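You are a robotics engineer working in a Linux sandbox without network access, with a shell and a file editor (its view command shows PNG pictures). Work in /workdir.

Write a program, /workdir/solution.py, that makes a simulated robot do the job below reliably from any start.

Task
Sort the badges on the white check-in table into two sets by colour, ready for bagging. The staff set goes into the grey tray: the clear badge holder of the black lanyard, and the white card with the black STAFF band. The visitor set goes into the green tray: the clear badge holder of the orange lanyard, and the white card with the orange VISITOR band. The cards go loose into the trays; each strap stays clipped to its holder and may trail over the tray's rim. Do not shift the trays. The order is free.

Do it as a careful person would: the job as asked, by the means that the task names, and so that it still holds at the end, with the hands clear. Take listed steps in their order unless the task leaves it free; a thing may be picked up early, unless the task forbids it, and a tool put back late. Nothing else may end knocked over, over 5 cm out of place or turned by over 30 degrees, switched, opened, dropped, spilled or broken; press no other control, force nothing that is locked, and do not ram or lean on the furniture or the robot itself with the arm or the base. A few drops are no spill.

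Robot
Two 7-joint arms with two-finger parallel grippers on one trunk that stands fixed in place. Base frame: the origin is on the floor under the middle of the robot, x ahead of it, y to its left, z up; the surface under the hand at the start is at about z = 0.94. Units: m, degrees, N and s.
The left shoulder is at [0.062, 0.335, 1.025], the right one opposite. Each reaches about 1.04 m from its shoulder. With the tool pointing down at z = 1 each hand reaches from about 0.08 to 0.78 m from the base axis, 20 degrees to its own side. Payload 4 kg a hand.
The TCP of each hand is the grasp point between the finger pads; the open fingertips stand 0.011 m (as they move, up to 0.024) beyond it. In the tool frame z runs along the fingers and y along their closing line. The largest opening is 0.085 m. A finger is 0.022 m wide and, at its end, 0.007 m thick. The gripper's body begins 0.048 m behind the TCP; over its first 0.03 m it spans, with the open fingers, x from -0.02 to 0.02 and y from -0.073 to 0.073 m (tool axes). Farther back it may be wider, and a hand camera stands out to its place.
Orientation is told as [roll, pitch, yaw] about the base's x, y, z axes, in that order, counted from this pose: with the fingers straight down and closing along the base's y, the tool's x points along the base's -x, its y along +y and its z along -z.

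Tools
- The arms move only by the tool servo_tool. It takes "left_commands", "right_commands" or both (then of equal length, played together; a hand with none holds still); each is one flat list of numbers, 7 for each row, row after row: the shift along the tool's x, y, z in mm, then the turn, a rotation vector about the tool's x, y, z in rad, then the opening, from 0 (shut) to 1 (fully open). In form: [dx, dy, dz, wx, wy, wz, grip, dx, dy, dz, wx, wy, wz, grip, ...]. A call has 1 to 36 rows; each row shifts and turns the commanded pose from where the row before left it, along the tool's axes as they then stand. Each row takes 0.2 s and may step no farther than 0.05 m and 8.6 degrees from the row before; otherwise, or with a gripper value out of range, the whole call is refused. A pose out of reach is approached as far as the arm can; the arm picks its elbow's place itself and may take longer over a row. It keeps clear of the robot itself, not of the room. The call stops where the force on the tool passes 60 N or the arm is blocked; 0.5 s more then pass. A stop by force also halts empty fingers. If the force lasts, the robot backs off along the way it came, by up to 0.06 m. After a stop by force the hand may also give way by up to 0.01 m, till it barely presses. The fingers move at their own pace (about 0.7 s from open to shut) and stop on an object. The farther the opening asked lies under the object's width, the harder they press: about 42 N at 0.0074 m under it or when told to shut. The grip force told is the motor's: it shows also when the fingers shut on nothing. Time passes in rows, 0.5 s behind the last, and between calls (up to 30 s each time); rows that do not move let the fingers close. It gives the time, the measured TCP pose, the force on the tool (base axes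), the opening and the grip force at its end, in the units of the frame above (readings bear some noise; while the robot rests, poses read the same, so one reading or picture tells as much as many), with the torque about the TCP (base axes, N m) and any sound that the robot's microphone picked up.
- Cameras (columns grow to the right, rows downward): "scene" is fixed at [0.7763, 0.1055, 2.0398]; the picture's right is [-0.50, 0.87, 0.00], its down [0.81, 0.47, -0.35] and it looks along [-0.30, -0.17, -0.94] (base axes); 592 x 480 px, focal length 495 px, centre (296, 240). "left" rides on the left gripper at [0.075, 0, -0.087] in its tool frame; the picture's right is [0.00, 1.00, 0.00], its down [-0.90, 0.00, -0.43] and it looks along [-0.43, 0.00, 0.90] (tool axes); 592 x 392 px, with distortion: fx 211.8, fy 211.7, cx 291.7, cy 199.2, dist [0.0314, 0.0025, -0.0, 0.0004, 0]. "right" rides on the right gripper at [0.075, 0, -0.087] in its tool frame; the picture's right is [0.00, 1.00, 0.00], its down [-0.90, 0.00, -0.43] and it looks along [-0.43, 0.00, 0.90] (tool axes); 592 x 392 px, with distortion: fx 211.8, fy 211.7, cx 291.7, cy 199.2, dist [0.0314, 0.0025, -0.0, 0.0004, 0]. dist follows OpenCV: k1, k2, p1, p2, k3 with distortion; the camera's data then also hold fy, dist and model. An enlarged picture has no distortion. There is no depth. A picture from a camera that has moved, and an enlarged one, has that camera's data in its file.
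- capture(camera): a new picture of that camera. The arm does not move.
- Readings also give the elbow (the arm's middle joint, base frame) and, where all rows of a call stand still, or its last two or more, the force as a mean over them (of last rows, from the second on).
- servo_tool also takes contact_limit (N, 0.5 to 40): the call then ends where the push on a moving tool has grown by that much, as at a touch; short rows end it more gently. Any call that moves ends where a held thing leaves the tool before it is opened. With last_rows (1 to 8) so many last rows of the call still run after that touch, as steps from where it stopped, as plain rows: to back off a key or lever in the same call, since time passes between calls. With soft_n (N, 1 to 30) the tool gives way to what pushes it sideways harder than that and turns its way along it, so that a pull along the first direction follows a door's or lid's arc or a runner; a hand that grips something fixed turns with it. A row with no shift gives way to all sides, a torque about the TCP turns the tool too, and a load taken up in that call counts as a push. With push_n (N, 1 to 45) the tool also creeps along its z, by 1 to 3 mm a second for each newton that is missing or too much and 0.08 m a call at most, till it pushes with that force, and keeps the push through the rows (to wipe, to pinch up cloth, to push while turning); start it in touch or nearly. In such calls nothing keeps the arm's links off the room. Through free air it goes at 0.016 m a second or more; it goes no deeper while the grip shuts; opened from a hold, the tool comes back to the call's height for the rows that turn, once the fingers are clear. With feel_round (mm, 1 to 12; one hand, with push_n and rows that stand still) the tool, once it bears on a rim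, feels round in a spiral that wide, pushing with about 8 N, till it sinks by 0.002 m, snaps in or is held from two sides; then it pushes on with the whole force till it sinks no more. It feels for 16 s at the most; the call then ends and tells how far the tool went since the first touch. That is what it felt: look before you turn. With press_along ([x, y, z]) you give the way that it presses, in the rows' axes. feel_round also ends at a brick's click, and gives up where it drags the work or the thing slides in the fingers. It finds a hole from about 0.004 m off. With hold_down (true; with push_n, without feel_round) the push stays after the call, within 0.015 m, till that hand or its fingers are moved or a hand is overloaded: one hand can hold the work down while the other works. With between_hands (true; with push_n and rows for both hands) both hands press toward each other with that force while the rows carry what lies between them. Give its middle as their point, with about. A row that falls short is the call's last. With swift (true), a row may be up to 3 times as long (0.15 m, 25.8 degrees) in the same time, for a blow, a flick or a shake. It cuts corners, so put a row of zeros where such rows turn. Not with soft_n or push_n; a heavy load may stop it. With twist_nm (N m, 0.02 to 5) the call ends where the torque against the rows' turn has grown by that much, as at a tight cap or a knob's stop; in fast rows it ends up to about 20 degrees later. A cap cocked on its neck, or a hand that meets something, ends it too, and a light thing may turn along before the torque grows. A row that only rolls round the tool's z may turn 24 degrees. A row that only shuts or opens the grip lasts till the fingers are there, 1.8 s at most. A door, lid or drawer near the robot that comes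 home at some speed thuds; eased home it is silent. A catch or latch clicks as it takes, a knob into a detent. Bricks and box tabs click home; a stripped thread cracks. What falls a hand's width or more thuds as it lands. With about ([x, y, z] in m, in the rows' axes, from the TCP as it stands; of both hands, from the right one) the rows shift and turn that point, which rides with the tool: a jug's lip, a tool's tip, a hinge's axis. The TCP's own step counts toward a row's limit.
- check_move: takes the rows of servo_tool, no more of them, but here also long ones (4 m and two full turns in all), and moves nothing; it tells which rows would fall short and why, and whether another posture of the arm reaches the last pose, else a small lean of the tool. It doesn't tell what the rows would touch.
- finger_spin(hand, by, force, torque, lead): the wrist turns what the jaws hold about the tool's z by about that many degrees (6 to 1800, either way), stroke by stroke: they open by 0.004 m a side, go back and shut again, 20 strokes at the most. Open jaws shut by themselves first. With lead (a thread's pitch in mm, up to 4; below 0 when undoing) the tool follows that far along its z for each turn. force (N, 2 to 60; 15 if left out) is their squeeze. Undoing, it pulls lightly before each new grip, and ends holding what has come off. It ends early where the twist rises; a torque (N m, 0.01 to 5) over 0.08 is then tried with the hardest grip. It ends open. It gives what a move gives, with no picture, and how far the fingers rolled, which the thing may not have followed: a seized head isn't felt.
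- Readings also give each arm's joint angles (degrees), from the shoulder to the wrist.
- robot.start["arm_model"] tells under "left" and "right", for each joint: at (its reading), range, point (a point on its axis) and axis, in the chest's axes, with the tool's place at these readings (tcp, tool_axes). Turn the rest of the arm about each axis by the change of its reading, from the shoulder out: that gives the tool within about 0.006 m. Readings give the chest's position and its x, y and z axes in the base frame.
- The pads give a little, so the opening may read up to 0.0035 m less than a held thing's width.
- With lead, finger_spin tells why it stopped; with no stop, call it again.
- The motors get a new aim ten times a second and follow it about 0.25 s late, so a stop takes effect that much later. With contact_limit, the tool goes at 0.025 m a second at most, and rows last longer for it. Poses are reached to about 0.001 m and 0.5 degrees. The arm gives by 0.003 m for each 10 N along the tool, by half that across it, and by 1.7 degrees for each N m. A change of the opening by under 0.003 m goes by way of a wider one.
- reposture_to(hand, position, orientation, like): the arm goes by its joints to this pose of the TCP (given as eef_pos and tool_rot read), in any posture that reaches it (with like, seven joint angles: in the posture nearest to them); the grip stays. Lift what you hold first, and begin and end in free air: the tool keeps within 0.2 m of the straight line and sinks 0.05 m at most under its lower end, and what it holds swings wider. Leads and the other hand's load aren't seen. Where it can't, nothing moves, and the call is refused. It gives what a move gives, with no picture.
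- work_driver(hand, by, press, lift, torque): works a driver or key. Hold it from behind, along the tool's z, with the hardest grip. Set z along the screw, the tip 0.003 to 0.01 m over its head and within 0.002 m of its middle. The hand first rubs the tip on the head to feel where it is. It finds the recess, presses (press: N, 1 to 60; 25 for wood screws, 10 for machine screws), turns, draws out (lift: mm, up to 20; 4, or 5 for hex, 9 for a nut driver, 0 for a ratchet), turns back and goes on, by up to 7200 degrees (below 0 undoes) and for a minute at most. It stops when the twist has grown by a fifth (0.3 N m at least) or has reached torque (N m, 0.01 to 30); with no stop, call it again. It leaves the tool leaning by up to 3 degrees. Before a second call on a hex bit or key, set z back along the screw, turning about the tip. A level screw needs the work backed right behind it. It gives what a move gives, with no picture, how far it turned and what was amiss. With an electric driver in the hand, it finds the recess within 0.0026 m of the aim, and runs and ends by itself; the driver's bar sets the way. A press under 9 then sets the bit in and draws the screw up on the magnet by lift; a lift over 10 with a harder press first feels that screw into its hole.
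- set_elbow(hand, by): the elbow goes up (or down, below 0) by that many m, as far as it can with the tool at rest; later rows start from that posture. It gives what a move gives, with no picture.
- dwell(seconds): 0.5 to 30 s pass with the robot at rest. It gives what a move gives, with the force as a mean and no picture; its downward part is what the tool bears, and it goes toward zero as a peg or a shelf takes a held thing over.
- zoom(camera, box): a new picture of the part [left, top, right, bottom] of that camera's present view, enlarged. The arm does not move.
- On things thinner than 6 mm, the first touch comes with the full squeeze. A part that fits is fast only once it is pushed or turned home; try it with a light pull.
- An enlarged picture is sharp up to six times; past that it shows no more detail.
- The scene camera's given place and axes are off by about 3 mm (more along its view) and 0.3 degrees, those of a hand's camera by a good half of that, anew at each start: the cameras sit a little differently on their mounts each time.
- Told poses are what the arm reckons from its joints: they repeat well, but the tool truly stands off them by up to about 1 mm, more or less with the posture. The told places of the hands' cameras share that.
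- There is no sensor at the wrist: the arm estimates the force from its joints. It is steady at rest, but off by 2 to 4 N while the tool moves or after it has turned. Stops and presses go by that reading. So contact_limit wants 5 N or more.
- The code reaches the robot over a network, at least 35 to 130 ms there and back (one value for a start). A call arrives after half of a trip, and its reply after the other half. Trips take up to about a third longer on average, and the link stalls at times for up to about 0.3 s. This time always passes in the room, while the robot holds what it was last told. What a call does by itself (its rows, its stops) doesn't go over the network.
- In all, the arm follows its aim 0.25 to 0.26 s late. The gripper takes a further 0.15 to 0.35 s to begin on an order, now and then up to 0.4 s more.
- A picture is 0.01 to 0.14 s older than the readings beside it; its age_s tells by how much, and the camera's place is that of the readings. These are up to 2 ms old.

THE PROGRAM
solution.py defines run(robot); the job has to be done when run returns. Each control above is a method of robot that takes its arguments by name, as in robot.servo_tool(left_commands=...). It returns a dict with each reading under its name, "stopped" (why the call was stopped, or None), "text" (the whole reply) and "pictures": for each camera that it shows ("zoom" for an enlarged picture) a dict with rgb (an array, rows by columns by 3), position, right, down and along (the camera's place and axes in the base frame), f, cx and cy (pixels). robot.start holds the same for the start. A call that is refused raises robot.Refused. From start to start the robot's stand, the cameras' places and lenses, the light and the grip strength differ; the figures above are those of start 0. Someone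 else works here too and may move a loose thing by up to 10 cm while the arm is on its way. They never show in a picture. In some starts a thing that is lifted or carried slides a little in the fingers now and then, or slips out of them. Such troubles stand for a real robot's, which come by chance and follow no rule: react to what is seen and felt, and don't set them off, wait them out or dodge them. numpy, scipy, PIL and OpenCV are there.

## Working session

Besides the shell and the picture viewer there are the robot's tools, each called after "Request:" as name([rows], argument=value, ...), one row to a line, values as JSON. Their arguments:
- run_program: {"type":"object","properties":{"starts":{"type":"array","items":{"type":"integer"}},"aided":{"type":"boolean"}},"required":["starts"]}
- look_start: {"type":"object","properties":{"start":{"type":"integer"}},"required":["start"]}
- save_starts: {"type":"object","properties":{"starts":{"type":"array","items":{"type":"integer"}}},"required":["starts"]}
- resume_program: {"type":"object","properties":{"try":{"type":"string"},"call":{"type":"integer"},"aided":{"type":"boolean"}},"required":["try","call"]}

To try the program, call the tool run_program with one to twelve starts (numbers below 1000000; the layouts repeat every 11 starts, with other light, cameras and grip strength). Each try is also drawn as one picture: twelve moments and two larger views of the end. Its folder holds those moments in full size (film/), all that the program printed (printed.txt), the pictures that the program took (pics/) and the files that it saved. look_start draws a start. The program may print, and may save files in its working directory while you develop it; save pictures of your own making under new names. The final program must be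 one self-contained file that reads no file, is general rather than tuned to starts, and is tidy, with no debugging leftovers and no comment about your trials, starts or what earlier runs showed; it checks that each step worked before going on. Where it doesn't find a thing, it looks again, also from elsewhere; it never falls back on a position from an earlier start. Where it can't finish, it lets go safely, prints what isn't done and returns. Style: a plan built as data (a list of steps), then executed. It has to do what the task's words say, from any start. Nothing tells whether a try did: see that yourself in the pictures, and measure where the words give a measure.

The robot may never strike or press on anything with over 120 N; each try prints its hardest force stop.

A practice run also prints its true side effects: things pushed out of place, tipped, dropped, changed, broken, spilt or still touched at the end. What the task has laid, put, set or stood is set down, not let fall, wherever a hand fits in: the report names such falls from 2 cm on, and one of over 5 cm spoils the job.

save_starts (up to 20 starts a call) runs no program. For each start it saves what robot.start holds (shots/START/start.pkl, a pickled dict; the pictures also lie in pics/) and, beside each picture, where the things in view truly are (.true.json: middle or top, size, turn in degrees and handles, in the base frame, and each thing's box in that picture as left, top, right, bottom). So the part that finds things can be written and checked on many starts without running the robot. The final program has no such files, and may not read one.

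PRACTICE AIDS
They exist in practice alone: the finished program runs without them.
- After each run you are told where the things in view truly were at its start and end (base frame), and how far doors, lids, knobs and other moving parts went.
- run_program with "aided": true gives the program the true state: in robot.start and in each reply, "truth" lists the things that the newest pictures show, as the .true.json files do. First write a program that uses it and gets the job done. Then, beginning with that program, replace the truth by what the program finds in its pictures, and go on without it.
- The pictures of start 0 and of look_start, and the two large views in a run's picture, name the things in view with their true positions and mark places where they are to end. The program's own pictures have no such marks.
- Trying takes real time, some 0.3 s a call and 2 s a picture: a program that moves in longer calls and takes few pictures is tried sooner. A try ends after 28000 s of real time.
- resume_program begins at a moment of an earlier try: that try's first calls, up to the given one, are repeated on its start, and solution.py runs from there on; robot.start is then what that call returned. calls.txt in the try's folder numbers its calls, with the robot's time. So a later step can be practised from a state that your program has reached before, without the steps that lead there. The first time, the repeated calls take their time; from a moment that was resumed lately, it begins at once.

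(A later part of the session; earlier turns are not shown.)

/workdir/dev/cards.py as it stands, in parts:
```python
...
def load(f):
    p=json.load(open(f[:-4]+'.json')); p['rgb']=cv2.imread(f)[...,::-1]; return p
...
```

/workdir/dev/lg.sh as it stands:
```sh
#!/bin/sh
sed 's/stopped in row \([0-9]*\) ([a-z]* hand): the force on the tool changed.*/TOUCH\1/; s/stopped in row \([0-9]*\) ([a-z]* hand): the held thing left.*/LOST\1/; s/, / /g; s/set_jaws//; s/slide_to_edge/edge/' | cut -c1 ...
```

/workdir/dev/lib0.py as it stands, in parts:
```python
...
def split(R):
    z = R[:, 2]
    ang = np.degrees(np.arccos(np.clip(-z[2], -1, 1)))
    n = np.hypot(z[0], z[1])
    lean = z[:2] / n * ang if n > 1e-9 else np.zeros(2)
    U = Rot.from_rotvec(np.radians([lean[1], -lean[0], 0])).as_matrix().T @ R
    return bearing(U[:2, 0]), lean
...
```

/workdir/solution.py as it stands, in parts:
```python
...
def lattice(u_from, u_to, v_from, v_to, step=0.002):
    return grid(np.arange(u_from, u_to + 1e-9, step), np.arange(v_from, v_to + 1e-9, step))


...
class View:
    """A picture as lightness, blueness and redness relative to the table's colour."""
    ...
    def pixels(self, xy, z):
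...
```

Request:
run_program(starts=[44,45,46,47,48,49,50,51,52,53,54])

```text
start 44: the program ran to its end; ended at 311 s after 182 calls; force stops 0; side effects: none; picture: runs/029_start44/film.png
truly, at the start (base frame, m): long black lanyard's badge holder middle [0.476, -0.29, 0.942], turned -81.0 degrees; packed tray middle [0.77, -0.17, 0.965], turned 0.0 degrees; orange lanyard's badge holder middle [0.235, -0.03, 0.942], turned -180.0 degrees; returns tray middle [0.68, 0.17, 0.965], turned -90.0 degrees; access card middle [0.29, 0.1, 0.94], turned -90.0 degrees; access card middle [0.29, 0.22, 0.94], turned -90.0 degrees; orange lanyard middle [0.288, -0.139, 0.945], its own corners [[0.291, -0.094, 0.941], [0.31, -0.088, 0.943], [0.292, -0.094, 0.943], [0.31, -0.087, 0.941]], 76% lying open; tape crimp middle [0.296, -0.076, 0.943], turned to 8.8 degrees (shut -170.0, open 170.0); swivel ring middle [0.289, -0.058, 0.944], turned to -0.0 degrees (shut 0.0, open 360.0); snap hook middle [0.283, -0.038, 0.943], turned to -71.0 degrees (shut -76.0, open 75.0); tape crimp middle [0.469, -0.197, 0.942], turned to -5.9 degrees (shut -170.0, open 170.0); swivel ring middle [0.469, -0.216, 0.943], turned to -0.0 degrees (shut 0.0, open 360.0); snap hook middle [0.469, -0.237, 0.943], turned to -9.3 degrees (shut -75.0, open 75.0); long black lanyard middle [0.576, -0.088, 0.943], its own corners [[0.479, -0.181, 0.941], [0.479, -0.181, 0.943], [0.459, -0.181, 0.943], [0.459, -0.181, 0.941]], 61% lying open
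truly, at the end (base frame, m): long black lanyard's badge holder middle [0.787, -0.207, 0.945], turned -1.0 degrees; packed tray middle [0.77, -0.17, 0.965], turned 0.0 degrees; orange lanyard's badge holder middle [0.649, 0.169, 0.945], turned 2.0 degrees; returns tray middle [0.681, 0.17, 0.965], turned -90.0 degrees; access card middle [0.781, -0.133, 0.943], turned 0.0 degrees; access card middle [0.748, 0.171, 0.944], turned -179.0 degrees; check-in sign middle [0.67, 0.497, 0.961], turned -88.0 degrees
truly, parts that move: tape crimp turns from -170 (shut) to 170 (open) degrees: 8.8 at the start, 8.8 to 8.8 on the way, 8.8 at the end; swivel ring turns from 0 (shut) to 360 (open) degrees: -0 at the start, -0 to -0 on the way, -0 at the end; snap hook turns from -76 (shut) to 75 (open) degrees: -71 at the start, -71 to -71 on the way, -71 at the end; tape crimp turns from -170 (shut) to 170 (open) degrees: -5.9 at the start, -5.9 to -5.9 on the way, -5.9 at the end; swivel ring turns from 0 (shut) to 360 (open) degrees: -0 at the start, -0 to -0 on the way, -0 at the end; snap hook turns from -75 (shut) to 75 (open) degrees: -9.3 at the start, -9.3 to -9.3 on the way, -9.3 at the end; snap hook turns from -76 (shut) to 75 (open) degrees: -71 at the start, -75.9 to -71 on the way, -75.9 at the end; snap hook turns from -75 (shut) to 75 (open) degrees: -9.3 at the start, -11.5 to 13.3 on the way, -0.1 at the end

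start 45: the program ran to its end; ended at 360 s after 273 calls; force stops 0; side effects: none; picture: runs/029_start45/film.png
truly, at the start (base frame, m): long black lanyard's badge holder middle [0.475, -0.34, 0.942], turned -81.0 degrees; packed tray middle [0.77, -0.22, 0.965], turned 0.0 degrees; orange lanyard's badge holder middle [0.235, -0.08, 0.942], turned -180.0 degrees; returns tray middle [0.68, 0.12, 0.965], turned -90.0 degrees; access card middle [0.29, 0.05, 0.94], turned -90.0 degrees; access card middle [0.29, 0.17, 0.94], turned -90.0 degrees; orange lanyard middle [0.288, -0.189, 0.945], its own corners [[0.291, -0.144, 0.941], [0.31, -0.138, 0.943], [0.292, -0.144, 0.943], [0.31, -0.137, 0.941]], 76% lying open; tape crimp middle [0.296, -0.126, 0.943], turned to 8.8 degrees (shut -170.0, open 170.0); swivel ring middle [0.289, -0.108, 0.944], turned to -0.0 degrees (shut 0.0, open 360.0); snap hook middle [0.283, -0.088, 0.943], turned to -71.0 degrees (shut -76.0, open 75.0); tape crimp middle [0.469, -0.247, 0.942], turned to -5.9 degrees (shut -170.0, open 170.0); swivel ring middle [0.469, -0.266, 0.943], turned to -0.0 degrees (shut 0.0, open 360.0); snap hook middle [0.468, -0.287, 0.943], turned to -9.3 degrees (shut -75.0, open 75.0); long black lanyard middle [0.576, -0.138, 0.943], its own corners [[0.479, -0.231, 0.941], [0.479, -0.231, 0.943], [0.459, -0.231, 0.943], [0.459, -0.231, 0.941]], 61% lying open
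truly, at the end (base frame, m): long black lanyard's badge holder middle [0.787, -0.254, 0.945], turned -1.0 degrees; packed tray middle [0.77, -0.22, 0.965], turned 0.0 degrees; orange lanyard's badge holder middle [0.653, 0.121, 0.945], turned 1.0 degrees; returns tray middle [0.682, 0.121, 0.965], turned -90.0 degrees; access card middle [0.781, -0.183, 0.943], turned 0.0 degrees; access card middle [0.752, 0.122, 0.944], turned 179.0 degrees
truly, parts that move: tape crimp turns from -170 (shut) to 170 (open) degrees: 8.8 at the start, 8.8 to 8.8 on the way, 8.8 at the end; swivel ring turns from 0 (shut) to 360 (open) degrees: -0 at the start, -0 to -0 on the way, -0 at the end; snap hook turns from -76 (shut) to 75 (open) degrees: -71 at the start, -71 to -71 on the way, -71 at the end; tape crimp turns from -170 (shut) to 170 (open) degrees: -5.9 at the start, -5.9 to -5.9 on the way, -5.9 at the end; swivel ring turns from 0 (shut) to 360 (open) degrees: -0 at the start, -0 to -0 on the way, -0 at the end; snap hook turns from -75 (shut) to 75 (open) degrees: -9.3 at the start, -9.3 to -9.3 on the way, -9.3 at the end; snap hook turns from -75 (shut) to 75 (open) degrees: -9.3 at the start, -9.3 to 17.6 on the way, 17.6 at the end; swivel ring turns from 0 (shut) to 360 (open) degrees: -0 at the start, -3.1 to 54.7 on the way, 54.6 at the end

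start 46: the program ran to its end; ended at 284 s after 177 calls; force stops 0; side effects: none; picture: runs/029_start46/film.png
truly, at the start (base frame, m): long black lanyard's badge holder middle [0.575, -0.24, 0.942], turned -81.0 degrees; packed tray middle [0.87, -0.12, 0.965], turned 0.0 degrees; orange lanyard's badge holder middle [0.335, 0.02, 0.942], turned -180.0 degrees; returns tray middle [0.78, 0.22, 0.965], turned -90.0 degrees; access card middle [0.39, 0.15, 0.94], turned -90.0 degrees; access card middle [0.39, 0.27, 0.94], turned -90.0 degrees; snap hook middle [0.383, 0.012, 0.943], turned to -71.0 degrees (shut -76.0, open 75.0); swivel ring middle [0.389, -0.008, 0.944], turned to -0.0 degrees (shut 0.0, open 360.0); tape crimp middle [0.396, -0.026, 0.943], turned to 8.8 degrees (shut -170.0, open 170.0); orange lanyard middle [0.388, -0.089, 0.945], its own corners [[0.391, -0.044, 0.941], [0.41, -0.038, 0.943], [0.392, -0.044, 0.943], [0.41, -0.038, 0.941]], 76% lying open
truly, at the end (base frame, m): long black lanyard's badge holder middle [0.887, -0.155, 0.945], turned 0.0 degrees; packed tray middle [0.87, -0.12, 0.965], turned 0.0 degrees; orange lanyard's badge holder middle [0.749, 0.217, 0.945], turned -4.0 degrees; returns tray middle [0.78, 0.22, 0.966], turned -90.0 degrees; access card middle [0.88, -0.08, 0.943], turned -2.0 degrees; access card middle [0.85, 0.218, 0.944], turned -179.0 degrees
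truly, parts that move: snap hook turns from -76 (shut) to 75 (open) degrees: -71 at the start, -75.5 to -67.9 on the way, -75.5 at the end; swivel ring turns from 0 (shut) to 360 (open) degrees: -0 at the start, -21.5 to 42.7 on the way, -0 at the end; tape crimp turns from -170 (shut) to 170 (open) degrees: 8.8 at the start, -63.6 to 28.9 on the way, -5.9 at the end; tape crimp turns from -170 (shut) to 170 (open) degrees: 8.8 at the start, 8.8 to 8.8 on the way, 8.8 at the end; tape crimp turns from -170 (shut) to 170 (open) degrees: -5.9 at the start, -5.9 to -5.9 on the way, -5.9 at the end; swivel ring turns from 0 (shut) to 360 (open) degrees: -0 at the start, -0 to -0 on the way, -0 at the end; swivel ring turns from 0 (shut) to 360 (open) degrees: -0 at the start, -0 to -0 on the way, -0 at the end; snap hook turns from -76 (shut) to 75 (open) degrees: -71 at the start, -71 to -71 on the way, -71 at the end

start 47: the program ran to its end; ended at 302 s after 182 calls; force stops 0; side effects: none; picture: runs/029_start47/film.png
truly, at the start (base frame, m): long black lanyard's badge holder middle [0.475, -0.29, 0.942], turned -81.0 degrees; packed tray middle [0.77, -0.17, 0.965], turned 0.0 degrees; orange lanyard's badge holder middle [0.235, -0.03, 0.942], turned -180.0 degrees; returns tray middle [0.68, 0.17, 0.965], turned -90.0 degrees; access card middle [0.29, 0.1, 0.94], turned -90.0 degrees; access card middle [0.29, 0.22, 0.94], turned -90.0 degrees; orange lanyard middle [0.288, -0.139, 0.945], its own corners [[0.291, -0.094, 0.941], [0.31, -0.088, 0.943], [0.292, -0.094, 0.943], [0.31, -0.087, 0.941]], 76% lying open; tape crimp middle [0.296, -0.076, 0.943], turned to 8.8 degrees (shut -170.0, open 170.0); swivel ring middle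 [0.289, -0.058, 0.944], turned to -0.0 degrees (shut 0.0, open 360.0); snap hook middle [0.283, -0.038, 0.943], turned to -71.0 degrees (shut -76.0, open 75.0); tape crimp middle [0.469, -0.197, 0.942], turned to -5.9 degrees (shut -170.0, open 170.0); swivel ring middle [0.469, -0.216, 0.943], turned to -0.0 degrees (shut 0.0, open 360.0); snap hook middle [0.468, -0.237, 0.943], turned to -9.3 degrees (shut -75.0, open 75.0); long black lanyard middle [0.576, -0.088, 0.943], its own corners [[0.479, -0.181, 0.941], [0.479, -0.181, 0.943], [0.459, -0.181, 0.943], [0.459, -0.181, 0.941]], 61% lying open
truly, at the end (base frame, m): long black lanyard's badge holder middle [0.785, -0.207, 0.945], turned 0.0 degrees; packed tray middle [0.769, -0.17, 0.965], turned 0.0 degrees; orange lanyard's badge holder middle [0.652, 0.17, 0.945], turned 2.0 degrees; returns tray middle [0.681, 0.17, 0.965], turned -90.0 degrees; access card middle [0.779, -0.133, 0.943], turned -1.0 degrees; access card middle [0.752, 0.172, 0.944], turned -179.0 degrees; check-in sign middle [0.67, 0.497, 0.961], turned -88.0 degrees
truly, parts that move: tape crimp turns from -170 (shut) to 170 (open) degrees: 8.8 at the start, 8.8 to 8.8 on the way, 8.8 at the end; swivel ring turns from 0 (shut) to 360 (open) degrees: -0 at the start, -0 to -0 on the way, -0 at the end; snap hook turns from -76 (shut) to 75 (open) degrees: -71 at the start, -71 to -71 on the way, -71 at the end; tape crimp turns from -170 (shut) to 170 (open) degrees: -5.9 at the start, -6 to -5.9 on the way, -6 at the end; swivel ring turns from 0 (shut) to 360 (open) degrees: -0 at the start, -0 to -0 on the way, -0 at the end; snap hook turns from -75 (shut) to 75 (open) degrees: -9.3 at the start, -9.3 to -9.3 on the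 way, -9.3 at the end; snap hook turns from -76 (shut) to 75 (open) degrees: -71 at the start, -75.9 to -71 on the way, -75.9 at the end; tape crimp turns from -170 (shut) to 170 (open) degrees: -5.9 at the start, -5.9 to 25.8 on the way, -5.9 at the end

start 48: the program ran to its end; ended at 322 s after 198 calls; force stops 0; side effects: none; picture: runs/029_start48/film.png
truly, at the start (base frame, m): long black lanyard's badge holder middle [0.476, -0.34, 0.942], turned -81.0 degrees; packed tray middle [0.77, -0.22, 0.965], turned 0.0 degrees; orange lanyard's badge holder middle [0.235, -0.08, 0.942], turned -180.0 degrees; returns tray middle [0.68, 0.12, 0.965], turned -90.0 degrees; access card middle [0.29, 0.05, 0.94], turned -90.0 degrees; access card middle [0.29, 0.17, 0.94], turned -90.0 degrees; swivel ring middle [0.469, -0.266, 0.943], turned to -0.0 degrees (shut 0.0, open 360.0); tape crimp middle [0.469, -0.247, 0.942], turned to -5.9 degrees (shut -170.0, open 170.0); snap hook middle [0.469, -0.287, 0.943], turned to -9.3 degrees (shut -75.0, open 75.0); orange lanyard middle [0.288, -0.189, 0.945], its own corners [[0.291, -0.144, 0.941], [0.31, -0.138, 0.943], [0.292, -0.144, 0.943], [0.31, -0.137, 0.941]], 76% lying open; tape crimp middle [0.296, -0.126, 0.943], turned to 8.8 degrees (shut -170.0, open 170.0); swivel ring middle [0.289, -0.108, 0.944], turned to -0.0 degrees (shut 0.0, open 360.0); snap hook middle [0.283, -0.088, 0.943], turned to -71.0 degrees (shut -76.0, open 75.0); long black lanyard middle [0.576, -0.138, 0.943], its own corners [[0.479, -0.231, 0.941], [0.479, -0.231, 0.943], [0.459, -0.231, 0.943], [0.459, -0.231, 0.941]], 61% lying open
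truly, at the end (base frame, m): long black lanyard's badge holder middle [0.787, -0.255, 0.945], turned -1.0 degrees; packed tray middle [0.77, -0.22, 0.965], turned 0.0 degrees; orange lanyard's badge holder middle [0.653, 0.12, 0.945], turned 1.0 degrees; returns tray middle [0.681, 0.12, 0.965], turned -90.0 degrees; access card middle [0.781, -0.18, 0.943], turned 0.0 degrees; access card middle [0.752, 0.121, 0.944], turned -179.0 degrees
truly, parts that move: swivel ring turns from 0 (shut) to 360 (open) degrees: -0 at the start, -0 to -0 on the way, -0 at the end; tape crimp turns from -170 (shut) to 170 (open) degrees: -5.9 at the start, -5.9 to -5.9 on the way, -5.9 at the end; snap hook turns from -75 (shut) to 75 (open) degrees: -9.3 at the start, -9.3 to -9.3 on the way, -9.3 at the end; tape crimp turns from -170 (shut) to 170 (open) degrees: 8.8 at the start, 8.8 to 8.8 on the way, 8.8 at the end; swivel ring turns from 0 (shut) to 360 (open) degrees: -0 at the start, -0 to -0 on the way, -0 at the end; snap hook turns from -76 (shut) to 75 (open) degrees: -71 at the start, -71 to -71 on the way, -71 at the end; snap hook turns from -75 (shut) to 75 (open) degrees: -9.3 at the start, -10.7 to 24.1 on the way, -0.4 at the end; swivel ring turns from 0 (shut) to 360 (open) degrees: -0 at the start, -51.6 to 55.5 on the way, -0 at the end
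STAFF card, slide_to_edge: stopped in row 8 (right hand): the arm was blocked (arm near the robot's body); the commanded pose is now the measured one

start 49: the program ran to its end; ended at 298 s after 177 calls; force stops 0; side effects: none; picture: runs/029_start49/film.png
truly, at the start (base frame, m): long black lanyard's badge holder middle [0.575, -0.24, 0.942], turned -81.0 degrees; packed tray middle [0.87, -0.12, 0.965], turned 0.0 degrees; orange lanyard's badge holder middle [0.335, 0.02, 0.942], turned -180.0 degrees; returns tray middle [0.78, 0.22, 0.965], turned -90.0 degrees; access card middle [0.39, 0.15, 0.94], turned -90.0 degrees; access card middle [0.39, 0.27, 0.94], turned -90.0 degrees; orange lanyard middle [0.388, -0.089, 0.945], its own corners [[0.391, -0.044, 0.941], [0.41, -0.038, 0.943], [0.392, -0.044, 0.943], [0.41, -0.038, 0.941]], 76% lying open; tape crimp middle [0.396, -0.026, 0.943], turned to 8.8 degrees (shut -170.0, open 170.0); swivel ring middle [0.389, -0.008, 0.944], turned to -0.0 degrees (shut 0.0, open 360.0); snap hook middle [0.383, 0.012, 0.943], turned to -71.0 degrees (shut -76.0, open 75.0); tape crimp middle [0.569, -0.147, 0.942], turned to -5.9 degrees (shut -170.0, open 170.0); swivel ring middle [0.569, -0.166, 0.943], turned to -0.0 degrees (shut 0.0, open 360.0); snap hook middle [0.568, -0.187, 0.943], turned to -9.3 degrees (shut -75.0, open 75.0); long black lanyard middle [0.676, -0.038, 0.943], its own corners [[0.579, -0.131, 0.941], [0.579, -0.131, 0.943], [0.559, -0.131, 0.943], [0.559, -0.131, 0.941]], 61% lying open
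truly, at the end (base frame, m): long black lanyard's badge holder middle [0.888, -0.154, 0.945], turned 0.0 degrees; packed tray middle [0.87, -0.12, 0.965], turned 0.0 degrees; orange lanyard's badge holder middle [0.752, 0.219, 0.945], turned 0.0 degrees; returns tray middle [0.782, 0.22, 0.965], turned -90.0 degrees; access card middle [0.881, -0.082, 0.943], turned -1.0 degrees; access card middle [0.852, 0.221, 0.944], turned -179.0 degrees
truly, parts that move: tape crimp turns from -170 (shut) to 170 (open) degrees: 8.8 at the start, 8.8 to 8.8 on the way, 8.8 at the end; swivel ring turns from 0 (shut) to 360 (open) degrees: -0 at the start, -0 to -0 on the way, -0 at the end; snap hook turns from -76 (shut) to 75 (open) degrees: -71 at the start, -71 to -71 on the way, -71 at the end; tape crimp turns from -170 (shut) to 170 (open) degrees: -5.9 at the start, -5.9 to -5.9 on the way, -5.9 at the end; swivel ring turns from 0 (shut) to 360 (open) degrees: -0 at the start, -0 to -0 on the way, -0 at the end; snap hook turns from -75 (shut) to 75 (open) degrees: -9.3 at the start, -9.3 to -9.3 on the way, -9.3 at the end; snap hook turns from -76 (shut) to 75 (open) degrees: -71 at the start, -75.9 to -70.4 on the way, -75.9 at the end; tape crimp turns from -170 (shut) to 170 (open) degrees: -5.9 at the start, -28.8 to 24.5 on the way, -5.9 at the end

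start 50: the program ran to its end; ended at 292 s after 177 calls; force stops 0; side effects: none; picture: runs/029_start50/film.png
truly, at the start (base frame, m): long black lanyard's badge holder middle [0.476, -0.29, 0.942], turned -81.0 degrees; packed tray middle [0.77, -0.17, 0.965], turned 0.0 degrees; orange lanyard's badge holder middle [0.235, -0.03, 0.942], turned -180.0 degrees; returns tray middle [0.68, 0.17, 0.965], turned -90.0 degrees; access card middle [0.29, 0.1, 0.94], turned -90.0 degrees; access card middle [0.29, 0.22, 0.94], turned -90.0 degrees; orange lanyard middle [0.288, -0.139, 0.945], its own corners [[0.291, -0.094, 0.941], [0.31, -0.088, 0.943], [0.292, -0.094, 0.943], [0.31, -0.087, 0.941]], 76% lying open; tape crimp middle [0.296, -0.076, 0.943], turned to 8.8 degrees (shut -170.0, open 170.0); snap hook middle [0.283, -0.038, 0.943], turned to -71.0 degrees (shut -76.0, open 75.0); swivel ring middle [0.289, -0.058, 0.944], turned to -0.0 degrees (shut 0.0, open 360.0); tape crimp middle [0.469, -0.197, 0.942], turned to -5.9 degrees (shut -170.0, open 170.0); swivel ring middle [0.469, -0.216, 0.943], turned to -0.0 degrees (shut 0.0, open 360.0); snap hook middle [0.469, -0.237, 0.943], turned to -9.3 degrees (shut -75.0, open 75.0); long black lanyard middle [0.576, -0.088, 0.943], its own corners [[0.479, -0.181, 0.941], [0.479, -0.181, 0.943], [0.459, -0.181, 0.943], [0.459, -0.181, 0.941]], 61% lying open
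truly, at the end (base frame, m): long black lanyard's badge holder middle [0.787, -0.203, 0.945], turned 0.0 degrees; packed tray middle [0.77, -0.17, 0.965], turned 0.0 degrees; orange lanyard's badge holder middle [0.649, 0.168, 0.945], turned -2.0 degrees; returns tray middle [0.681, 0.17, 0.965], turned -90.0 degrees; access card middle [0.784, -0.132, 0.943], turned -1.0 degrees; access card middle [0.75, 0.169, 0.944], turned -180.0 degrees; check-in sign middle [0.67, 0.497, 0.961], turned -88.0 degrees
truly, parts that move: tape crimp turns from -170 (shut) to 170 (open) degrees: 8.8 at the start, 8.8 to 8.8 on the way, 8.8 at the end; snap hook turns from -76 (shut) to 75 (open) degrees: -71 at the start, -71 to -71 on the way, -71 at the end; swivel ring turns from 0 (shut) to 360 (open) degrees: -0 at the start, -0 to -0 on the way, -0 at the end; tape crimp turns from -170 (shut) to 170 (open) degrees: -5.9 at the start, -5.9 to -5.9 on the way, -5.9 at the end; swivel ring turns from 0 (shut) to 360 (open) degrees: -0 at the start, -0 to -0 on the way, -0 at the end; snap hook turns from -75 (shut) to 75 (open) degrees: -9.3 at the start, -9.3 to -9.3 on the way, -9.3 at the end; snap hook turns from -76 (shut) to 75 (open) degrees: -71 at the start, -75.9 to -69.1 on the way, -75.9 at the end; snap hook turns from -75 (shut) to 75 (open) degrees: -9.3 at the start, -9.3 to 11.6 on the way, -1.4 at the end

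start 51: the program ran to its end; ended at 295 s after 182 calls; force stops 0; side effects: none; picture: runs/029_start51/film.png
truly, at the start (base frame, m): long black lanyard's badge holder middle [0.475, -0.34, 0.942], turned -81.0 degrees; packed tray middle [0.77, -0.22, 0.965], turned 0.0 degrees; orange lanyard's badge holder middle [0.235, -0.08, 0.942], turned -180.0 degrees; returns tray middle [0.68, 0.12, 0.965], turned -90.0 degrees; access card middle [0.29, 0.05, 0.94], turned -90.0 degrees; access card middle [0.29, 0.17, 0.94], turned -90.0 degrees; tape crimp middle [0.469, -0.247, 0.942], turned to -5.9 degrees (shut -170.0, open 170.0); swivel ring middle [0.469, -0.266, 0.943], turned to -0.0 degrees (shut 0.0, open 360.0); snap hook middle [0.468, -0.287, 0.943], turned to -9.3 degrees (shut -75.0, open 75.0); orange lanyard middle [0.288, -0.189, 0.945], its own corners [[0.291, -0.144, 0.941], [0.31, -0.138, 0.943], [0.292, -0.144, 0.943], [0.31, -0.137, 0.941]], 76% lying open; tape crimp middle [0.296, -0.126, 0.943], turned to 8.8 degrees (shut -170.0, open 170.0); swivel ring middle [0.289, -0.108, 0.944], turned to -0.0 degrees (shut 0.0, open 360.0); snap hook middle [0.283, -0.088, 0.943], turned to -71.0 degrees (shut -76.0, open 75.0); long black lanyard middle [0.576, -0.138, 0.943], its own corners [[0.479, -0.231, 0.941], [0.479, -0.231, 0.943], [0.459, -0.231, 0.943], [0.459, -0.231, 0.941]], 61% lying open
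truly, at the end (base frame, m): long black lanyard's badge holder middle [0.786, -0.254, 0.945], turned 0.0 degrees; packed tray middle [0.77, -0.22, 0.965], turned 0.0 degrees; orange lanyard's badge holder middle [0.649, 0.117, 0.945], turned 0.0 degrees; returns tray middle [0.68, 0.12, 0.965], turned -90.0 degrees; access card middle [0.779, -0.182, 0.943], turned -1.0 degrees; access card middle [0.749, 0.12, 0.944], turned -178.0 degrees
truly, parts that move: tape crimp turns from -170 (shut) to 170 (open) degrees: -5.9 at the start, -6 to -5.9 on the way, -6 at the end; swivel ring turns from 0 (shut) to 360 (open) degrees: -0 at the start, -0 to -0 on the way, -0 at the end; snap hook turns from -75 (shut) to 75 (open) degrees: -9.3 at the start, -9.3 to -9.3 on the way, -9.3 at the end; tape crimp turns from -170 (shut) to 170 (open) degrees: 8.8 at the start, 8.8 to 8.8 on the way, 8.8 at the end; swivel ring turns from 0 (shut) to 360 (open) degrees: -0 at the start, -0 to -0 on the way, -0 at the end; snap hook turns from -76 (shut) to 75 (open) degrees: -71 at the start, -71 to -71 on the way, -71 at the end; snap hook turns from -75 (shut) to 75 (open) degrees: -9.3 at the start, -52.6 to 0.9 on the way, -2.9 at the end; swivel ring turns from 0 (shut) to 360 (open) degrees: -0 at the start, -63.4 to 52.6 on the way, -0 at the end

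start 52: the program ran to its end; ended at 293 s after 177 calls; force stops 0; side effects: none; picture: runs/029_start52/film.png
truly, at the start (base frame, m): long black lanyard's badge holder middle [0.576, -0.24, 0.942], turned -81.0 degrees; packed tray middle [0.87, -0.12, 0.965], turned 0.0 degrees; orange lanyard's badge holder middle [0.335, 0.02, 0.942], turned -180.0 degrees; returns tray middle [0.78, 0.22, 0.965], turned -90.0 degrees; access card middle [0.39, 0.15, 0.94], turned -90.0 degrees; access card middle [0.39, 0.27, 0.94], turned -90.0 degrees; snap hook middle [0.383, 0.012, 0.943], turned to -71.0 degrees (shut -76.0, open 75.0); swivel ring middle [0.389, -0.008, 0.944], turned to -0.0 degrees (shut 0.0, open 360.0); tape crimp middle [0.396, -0.026, 0.943], turned to 8.8 degrees (shut -170.0, open 170.0); orange lanyard middle [0.388, -0.089, 0.945], its own corners [[0.391, -0.044, 0.941], [0.41, -0.038, 0.943], [0.392, -0.044, 0.943], [0.41, -0.037, 0.941]], 76% lying open
truly, at the end (base frame, m): long black lanyard's badge holder middle [0.887, -0.156, 0.945], turned -1.0 degrees; packed tray middle [0.87, -0.12, 0.965], turned 0.0 degrees; orange lanyard's badge holder middle [0.753, 0.221, 0.945], turned 1.0 degrees; returns tray middle [0.78, 0.22, 0.966], turned -90.0 degrees; access card middle [0.883, -0.084, 0.943], turned -1.0 degrees; access card middle [0.847, 0.22, 0.944], turned -180.0 degrees
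truly, parts that move: snap hook turns from -76 (shut) to 75 (open) degrees: -71 at the start, -75.9 to -70.8 on the way, -75.9 at the end; swivel ring turns from 0 (shut) to 360 (open) degrees: -0 at the start, -9 to 54 on the way, 0 at the end; tape crimp turns from -170 (shut) to 170 (open) degrees: 8.8 at the start, -67.7 to 27 on the way, -5.9 at the end; tape crimp turns from -170 (shut) to 170 (open) degrees: 8.8 at the start, 8.8 to 8.8 on the way, 8.8 at the end; tape crimp turns from -170 (shut) to 170 (open) degrees: -5.9 at the start, -5.9 to -4.4 on the way, -4.4 at the end; snap hook turns from -76 (shut) to 75 (open) degrees: -71 at the start, -71 to -71 on the way, -71 at the end; swivel ring turns from 0 (shut) to 360 (open) degrees: -0 at the start, -0 to -0 on the way, -0 at the end; swivel ring turns from 0 (shut) to 360 (open) degrees: -0 at the start, -0 to -0 on the way, -0 at the end

start 53: the program ran to its end; ended at 285 s after 182 calls; force stops 0; side effects: none; picture: runs/029_start53/film.png
truly, at the start (base frame, m): long black lanyard's badge holder middle [0.576, -0.24, 0.942], turned -81.0 degrees; packed tray middle [0.87, -0.12, 0.965], turned 0.0 degrees; orange lanyard's badge holder middle [0.335, 0.02, 0.942], turned -180.0 degrees; returns tray middle [0.78, 0.22, 0.965], turned -90.0 degrees; access card middle [0.39, 0.15, 0.94], turned -90.0 degrees; access card middle [0.39, 0.27, 0.94], turned -90.0 degrees; snap hook middle [0.383, 0.012, 0.943], turned to -71.0 degrees (shut -76.0, open 75.0); swivel ring middle [0.389, -0.008, 0.944], turned to -0.0 degrees (shut 0.0, open 360.0); tape crimp middle [0.396, -0.026, 0.943], turned to 8.8 degrees (shut -170.0, open 170.0); orange lanyard middle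 [0.388, -0.089, 0.945], its own corners [[0.391, -0.044, 0.941], [0.41, -0.038, 0.943], [0.392, -0.044, 0.943], [0.41, -0.037, 0.941]], 76% lying open
truly, at the end (base frame, m): long black lanyard's badge holder middle [0.888, -0.155, 0.945], turned -1.0 degrees; packed tray middle [0.87, -0.12, 0.965], turned 0.0 degrees; orange lanyard's badge holder middle [0.75, 0.22, 0.945], turned 0.0 degrees; returns tray middle [0.78, 0.22, 0.965], turned -90.0 degrees; access card middle [0.884, -0.081, 0.943], turned -2.0 degrees; access card middle [0.849, 0.222, 0.944], turned -179.0 degrees
truly, parts that move: snap hook turns from -76 (shut) to 75 (open) degrees: -71 at the start, -75.9 to -69.7 on the way, -75.9 at the end; swivel ring turns from 0 (shut) to 360 (open) degrees: -0 at the start, -0.7 to 79.5 on the way, 0 at the end; tape crimp turns from -170 (shut) to 170 (open) degrees: 8.8 at the start, -75.1 to 24.6 on the way, 24.3 at the end; swivel ring turns from 0 (shut) to 360 (open) degrees: -0 at the start, -0 to -0 on the way, -0 at the end; tape crimp turns from -170 (shut) to 170 (open) degrees: 8.8 at the start, 8.8 to 8.8 on the way, 8.8 at the end; tape crimp turns from -170 (shut) to 170 (open) degrees: -5.9 at the start, -5.9 to -5.9 on the way, -5.9 at the end; swivel ring turns from 0 (shut) to 360 (open) degrees: -0 at the start, -0 to -0 on the way, -0 at the end; snap hook turns from -76 (shut) to 75 (open) degrees: -71 at the start, -71 to -71 on the way, -71 at the end

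start 54: the program ran to its end; ended at 309 s after 187 calls; force stops 0; side effects: none; picture: runs/029_start54/film.png
truly, at the start (base frame, m): long black lanyard's badge holder middle [0.575, -0.24, 0.942], turned -81.0 degrees; packed tray middle [0.87, -0.12, 0.965], turned 0.0 degrees; orange lanyard's badge holder middle [0.335, 0.02, 0.942], turned -180.0 degrees; returns tray middle [0.78, 0.22, 0.965], turned -90.0 degrees; access card middle [0.39, 0.15, 0.94], turned -90.0 degrees; access card middle [0.39, 0.27, 0.94], turned -90.0 degrees; orange lanyard middle [0.388, -0.089, 0.945], its own corners [[0.391, -0.044, 0.941], [0.41, -0.038, 0.943], [0.392, -0.044, 0.943], [0.41, -0.038, 0.941]], 76% lying open; tape crimp middle [0.396, -0.026, 0.943], turned to 8.8 degrees (shut -170.0, open 170.0); swivel ring middle [0.389, -0.008, 0.944], turned to -0.0 degrees (shut 0.0, open 360.0); snap hook middle [0.383, 0.012, 0.943], turned to -71.0 degrees (shut -76.0, open 75.0); tape crimp middle [0.569, -0.147, 0.942], turned to -5.9 degrees (shut -170.0, open 170.0); swivel ring middle [0.569, -0.166, 0.943], turned to -0.0 degrees (shut 0.0, open 360.0); snap hook middle [0.568, -0.187, 0.943], turned to -9.3 degrees (shut -75.0, open 75.0); long black lanyard middle [0.676, -0.038, 0.943], its own corners [[0.579, -0.131, 0.941], [0.579, -0.131, 0.943], [0.559, -0.131, 0.943], [0.559, -0.131, 0.941]], 61% lying open
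truly, at the end (base frame, m): long black lanyard's badge holder middle [0.889, -0.154, 0.945], turned -1.0 degrees; packed tray middle [0.87, -0.12, 0.965], turned 0.0 degrees; orange lanyard's badge holder middle [0.752, 0.219, 0.945], turned 1.0 degrees; returns tray middle [0.781, 0.219, 0.965], turned -90.0 degrees; access card middle [0.883, -0.082, 0.943], turned 0.0 degrees; access card middle [0.849, 0.222, 0.944], turned 179.0 degrees
truly, parts that move: tape crimp turns from -170 (shut) to 170 (open) degrees: 8.8 at the start, 8.8 to 8.8 on the way, 8.8 at the end; swivel ring turns from 0 (shut) to 360 (open) degrees: -0 at the start, -0 to -0 on the way, -0 at the end; snap hook turns from -76 (shut) to 75 (open) degrees: -71 at the start, -71 to -71 on the way, -71 at the end; tape crimp turns from -170 (shut) to 170 (open) degrees: -5.9 at the start, -5.9 to -5.9 on the way, -5.9 at the end; swivel ring turns from 0 (shut) to 360 (open) degrees: -0 at the start, -0 to -0 on the way, -0 at the end; snap hook turns from -75 (shut) to 75 (open) degrees: -9.3 at the start, -9.3 to -9.3 on the way, -9.3 at the end; snap hook turns from -76 (shut) to 75 (open) degrees: -71 at the start, -75.9 to -70.7 on the way, -75.9 at the end; swivel ring turns from 0 (shut) to 360 (open) degrees: -0 at the start, -26.8 to 53 on the way, -0 at the end
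```

```bash
cd /workdir && cp solution.py dev/final_v4.py && cp -r src dev/src_v4 && ls runs/029_start44/film && cat > dev/ends.py <<'EOF'
import sys,glob,json,cv2,numpy as np
sys.path.insert(0,'/workdir'); import solution as S
ims=[]
for d in sorted(glob.glob(f'/workdir/runs/{sys.argv[1]}_*'),key=lambda d:int(d.split('start')[-1])):
    f=max(glob.glob(d+'/pics/*_scene.png'),key=lambda f:int(f.split('/')[-1].split('_')[0]))
    p=json.load(open(f[:-4]+'.json')); p['rgb']=cv2.imread(f); v=S.View(p)
    px=(v.pixels(S.lattice(0.4,1.03,-0.36,0.38,0.0018)[::-1,::-1],0.945)-0.5).astype(np.float32)
    im=cv2.remap(p['rgb'],px,None,cv2.INTER_CUBIC); im=(255*(im/255)**0.7).astype(np.uint8); cv2.putText(im,d[-7:],(4,16),0,0.6,(0,0,255),2); ims.append(im)
while len(ims)%4: ims.append(ims[0]*0)
cv2.imwrite('/workdir/viz/s.png',np.vstack([np.hstack(ims[i:i+4]) for i in range(0,len(ims),4)]))
EOF
python3 dev/ends.py 029; cat dev/calls.sh; sed -n 15,45p runs/029_start48/calls.txt | cut -c1-200; awk '{print $NF}' runs/029_start45/calls.txt | uniq -c | tail -60 | tr '\n' ' ' | tr -s ' '
```

```text
00_0s.png
01_31s.png
02_52s.png
03_78s.png
04_93s.png
05_114s.png
06_139s.png
07_170s.png
08_196s.png
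09_227s.png
10_275s.png
11_311s.png
#!/bin/sh
# run from to width
awk -v a=$2 -v b=$3 '$1 ~ /^[0-9]+$/ {p=($1>=a && $1<=b)} p' /workdir/runs/$1/log.txt | sed "s/ q\[[^]]*\]//; s/ \[('.*//" | /workdir/dev/lg.sh ${4:-200}
15 35.3 s zoom
16 36.9 s zoom
17 38.1 s zoom
18 39.7 s check_move
19 39.8 s check_move
20 44.3 s servo_tool
21 44.4 s capture
22 45.5 s servo_tool
23 45.6 s capture
24 47.2 s servo_tool
25 49.7 s servo_tool
26 51.8 s servo_tool
27 53.1 s servo_tool
28 55.1 s servo_tool
29 60.7 s reposture_to
30 60.7 s capture
31 61.0 s zoom
32 62.0 s zoom
33 62.6 s zoom
34 63.9 s zoom
35 65.2 s zoom
36 66.7 s zoom
37 68.2 s zoom
38 69.5 s zoom
39 71.4 s check_move
40 71.5 s check_move
41 75.8 s servo_tool
42 75.9 s capture
43 77.8 s servo_tool
44 77.9 s capture
45 80.2 s servo_tool
 1 capture 5 servo_tool 1 capture 1 servo_tool 2 capture 6 servo_tool 1 capture 1 servo_tool 1 reposture_to 1 capture 9 zoom 2 check_move 1 servo_tool 1 capture 1 servo_tool 1 capture 7 servo_tool 1 capture 5 servo_tool 1 check_move 1 servo_tool 1 capture 5 servo_tool 1 capture 1 servo_tool 2 capture 6 servo_tool 1 capture 1 servo_tool 1 reposture_to 1 capture 9 zoom 1 check_move 2 servo_tool 1 capture 4 servo_tool 1 capture 1 servo_tool 2 capture 7 servo_tool 1 capture 1 servo_tool 1 reposture_to 1 capture 9 zoom 1 check_move 2 servo_tool 1 capture 4 servo_tool 1 capture 1 servo_tool 2 capture 7 servo_tool 1 capture 1 servo_tool 1 reposture_to 1 capture 9 zoom 1 capture 9 zoom 
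```

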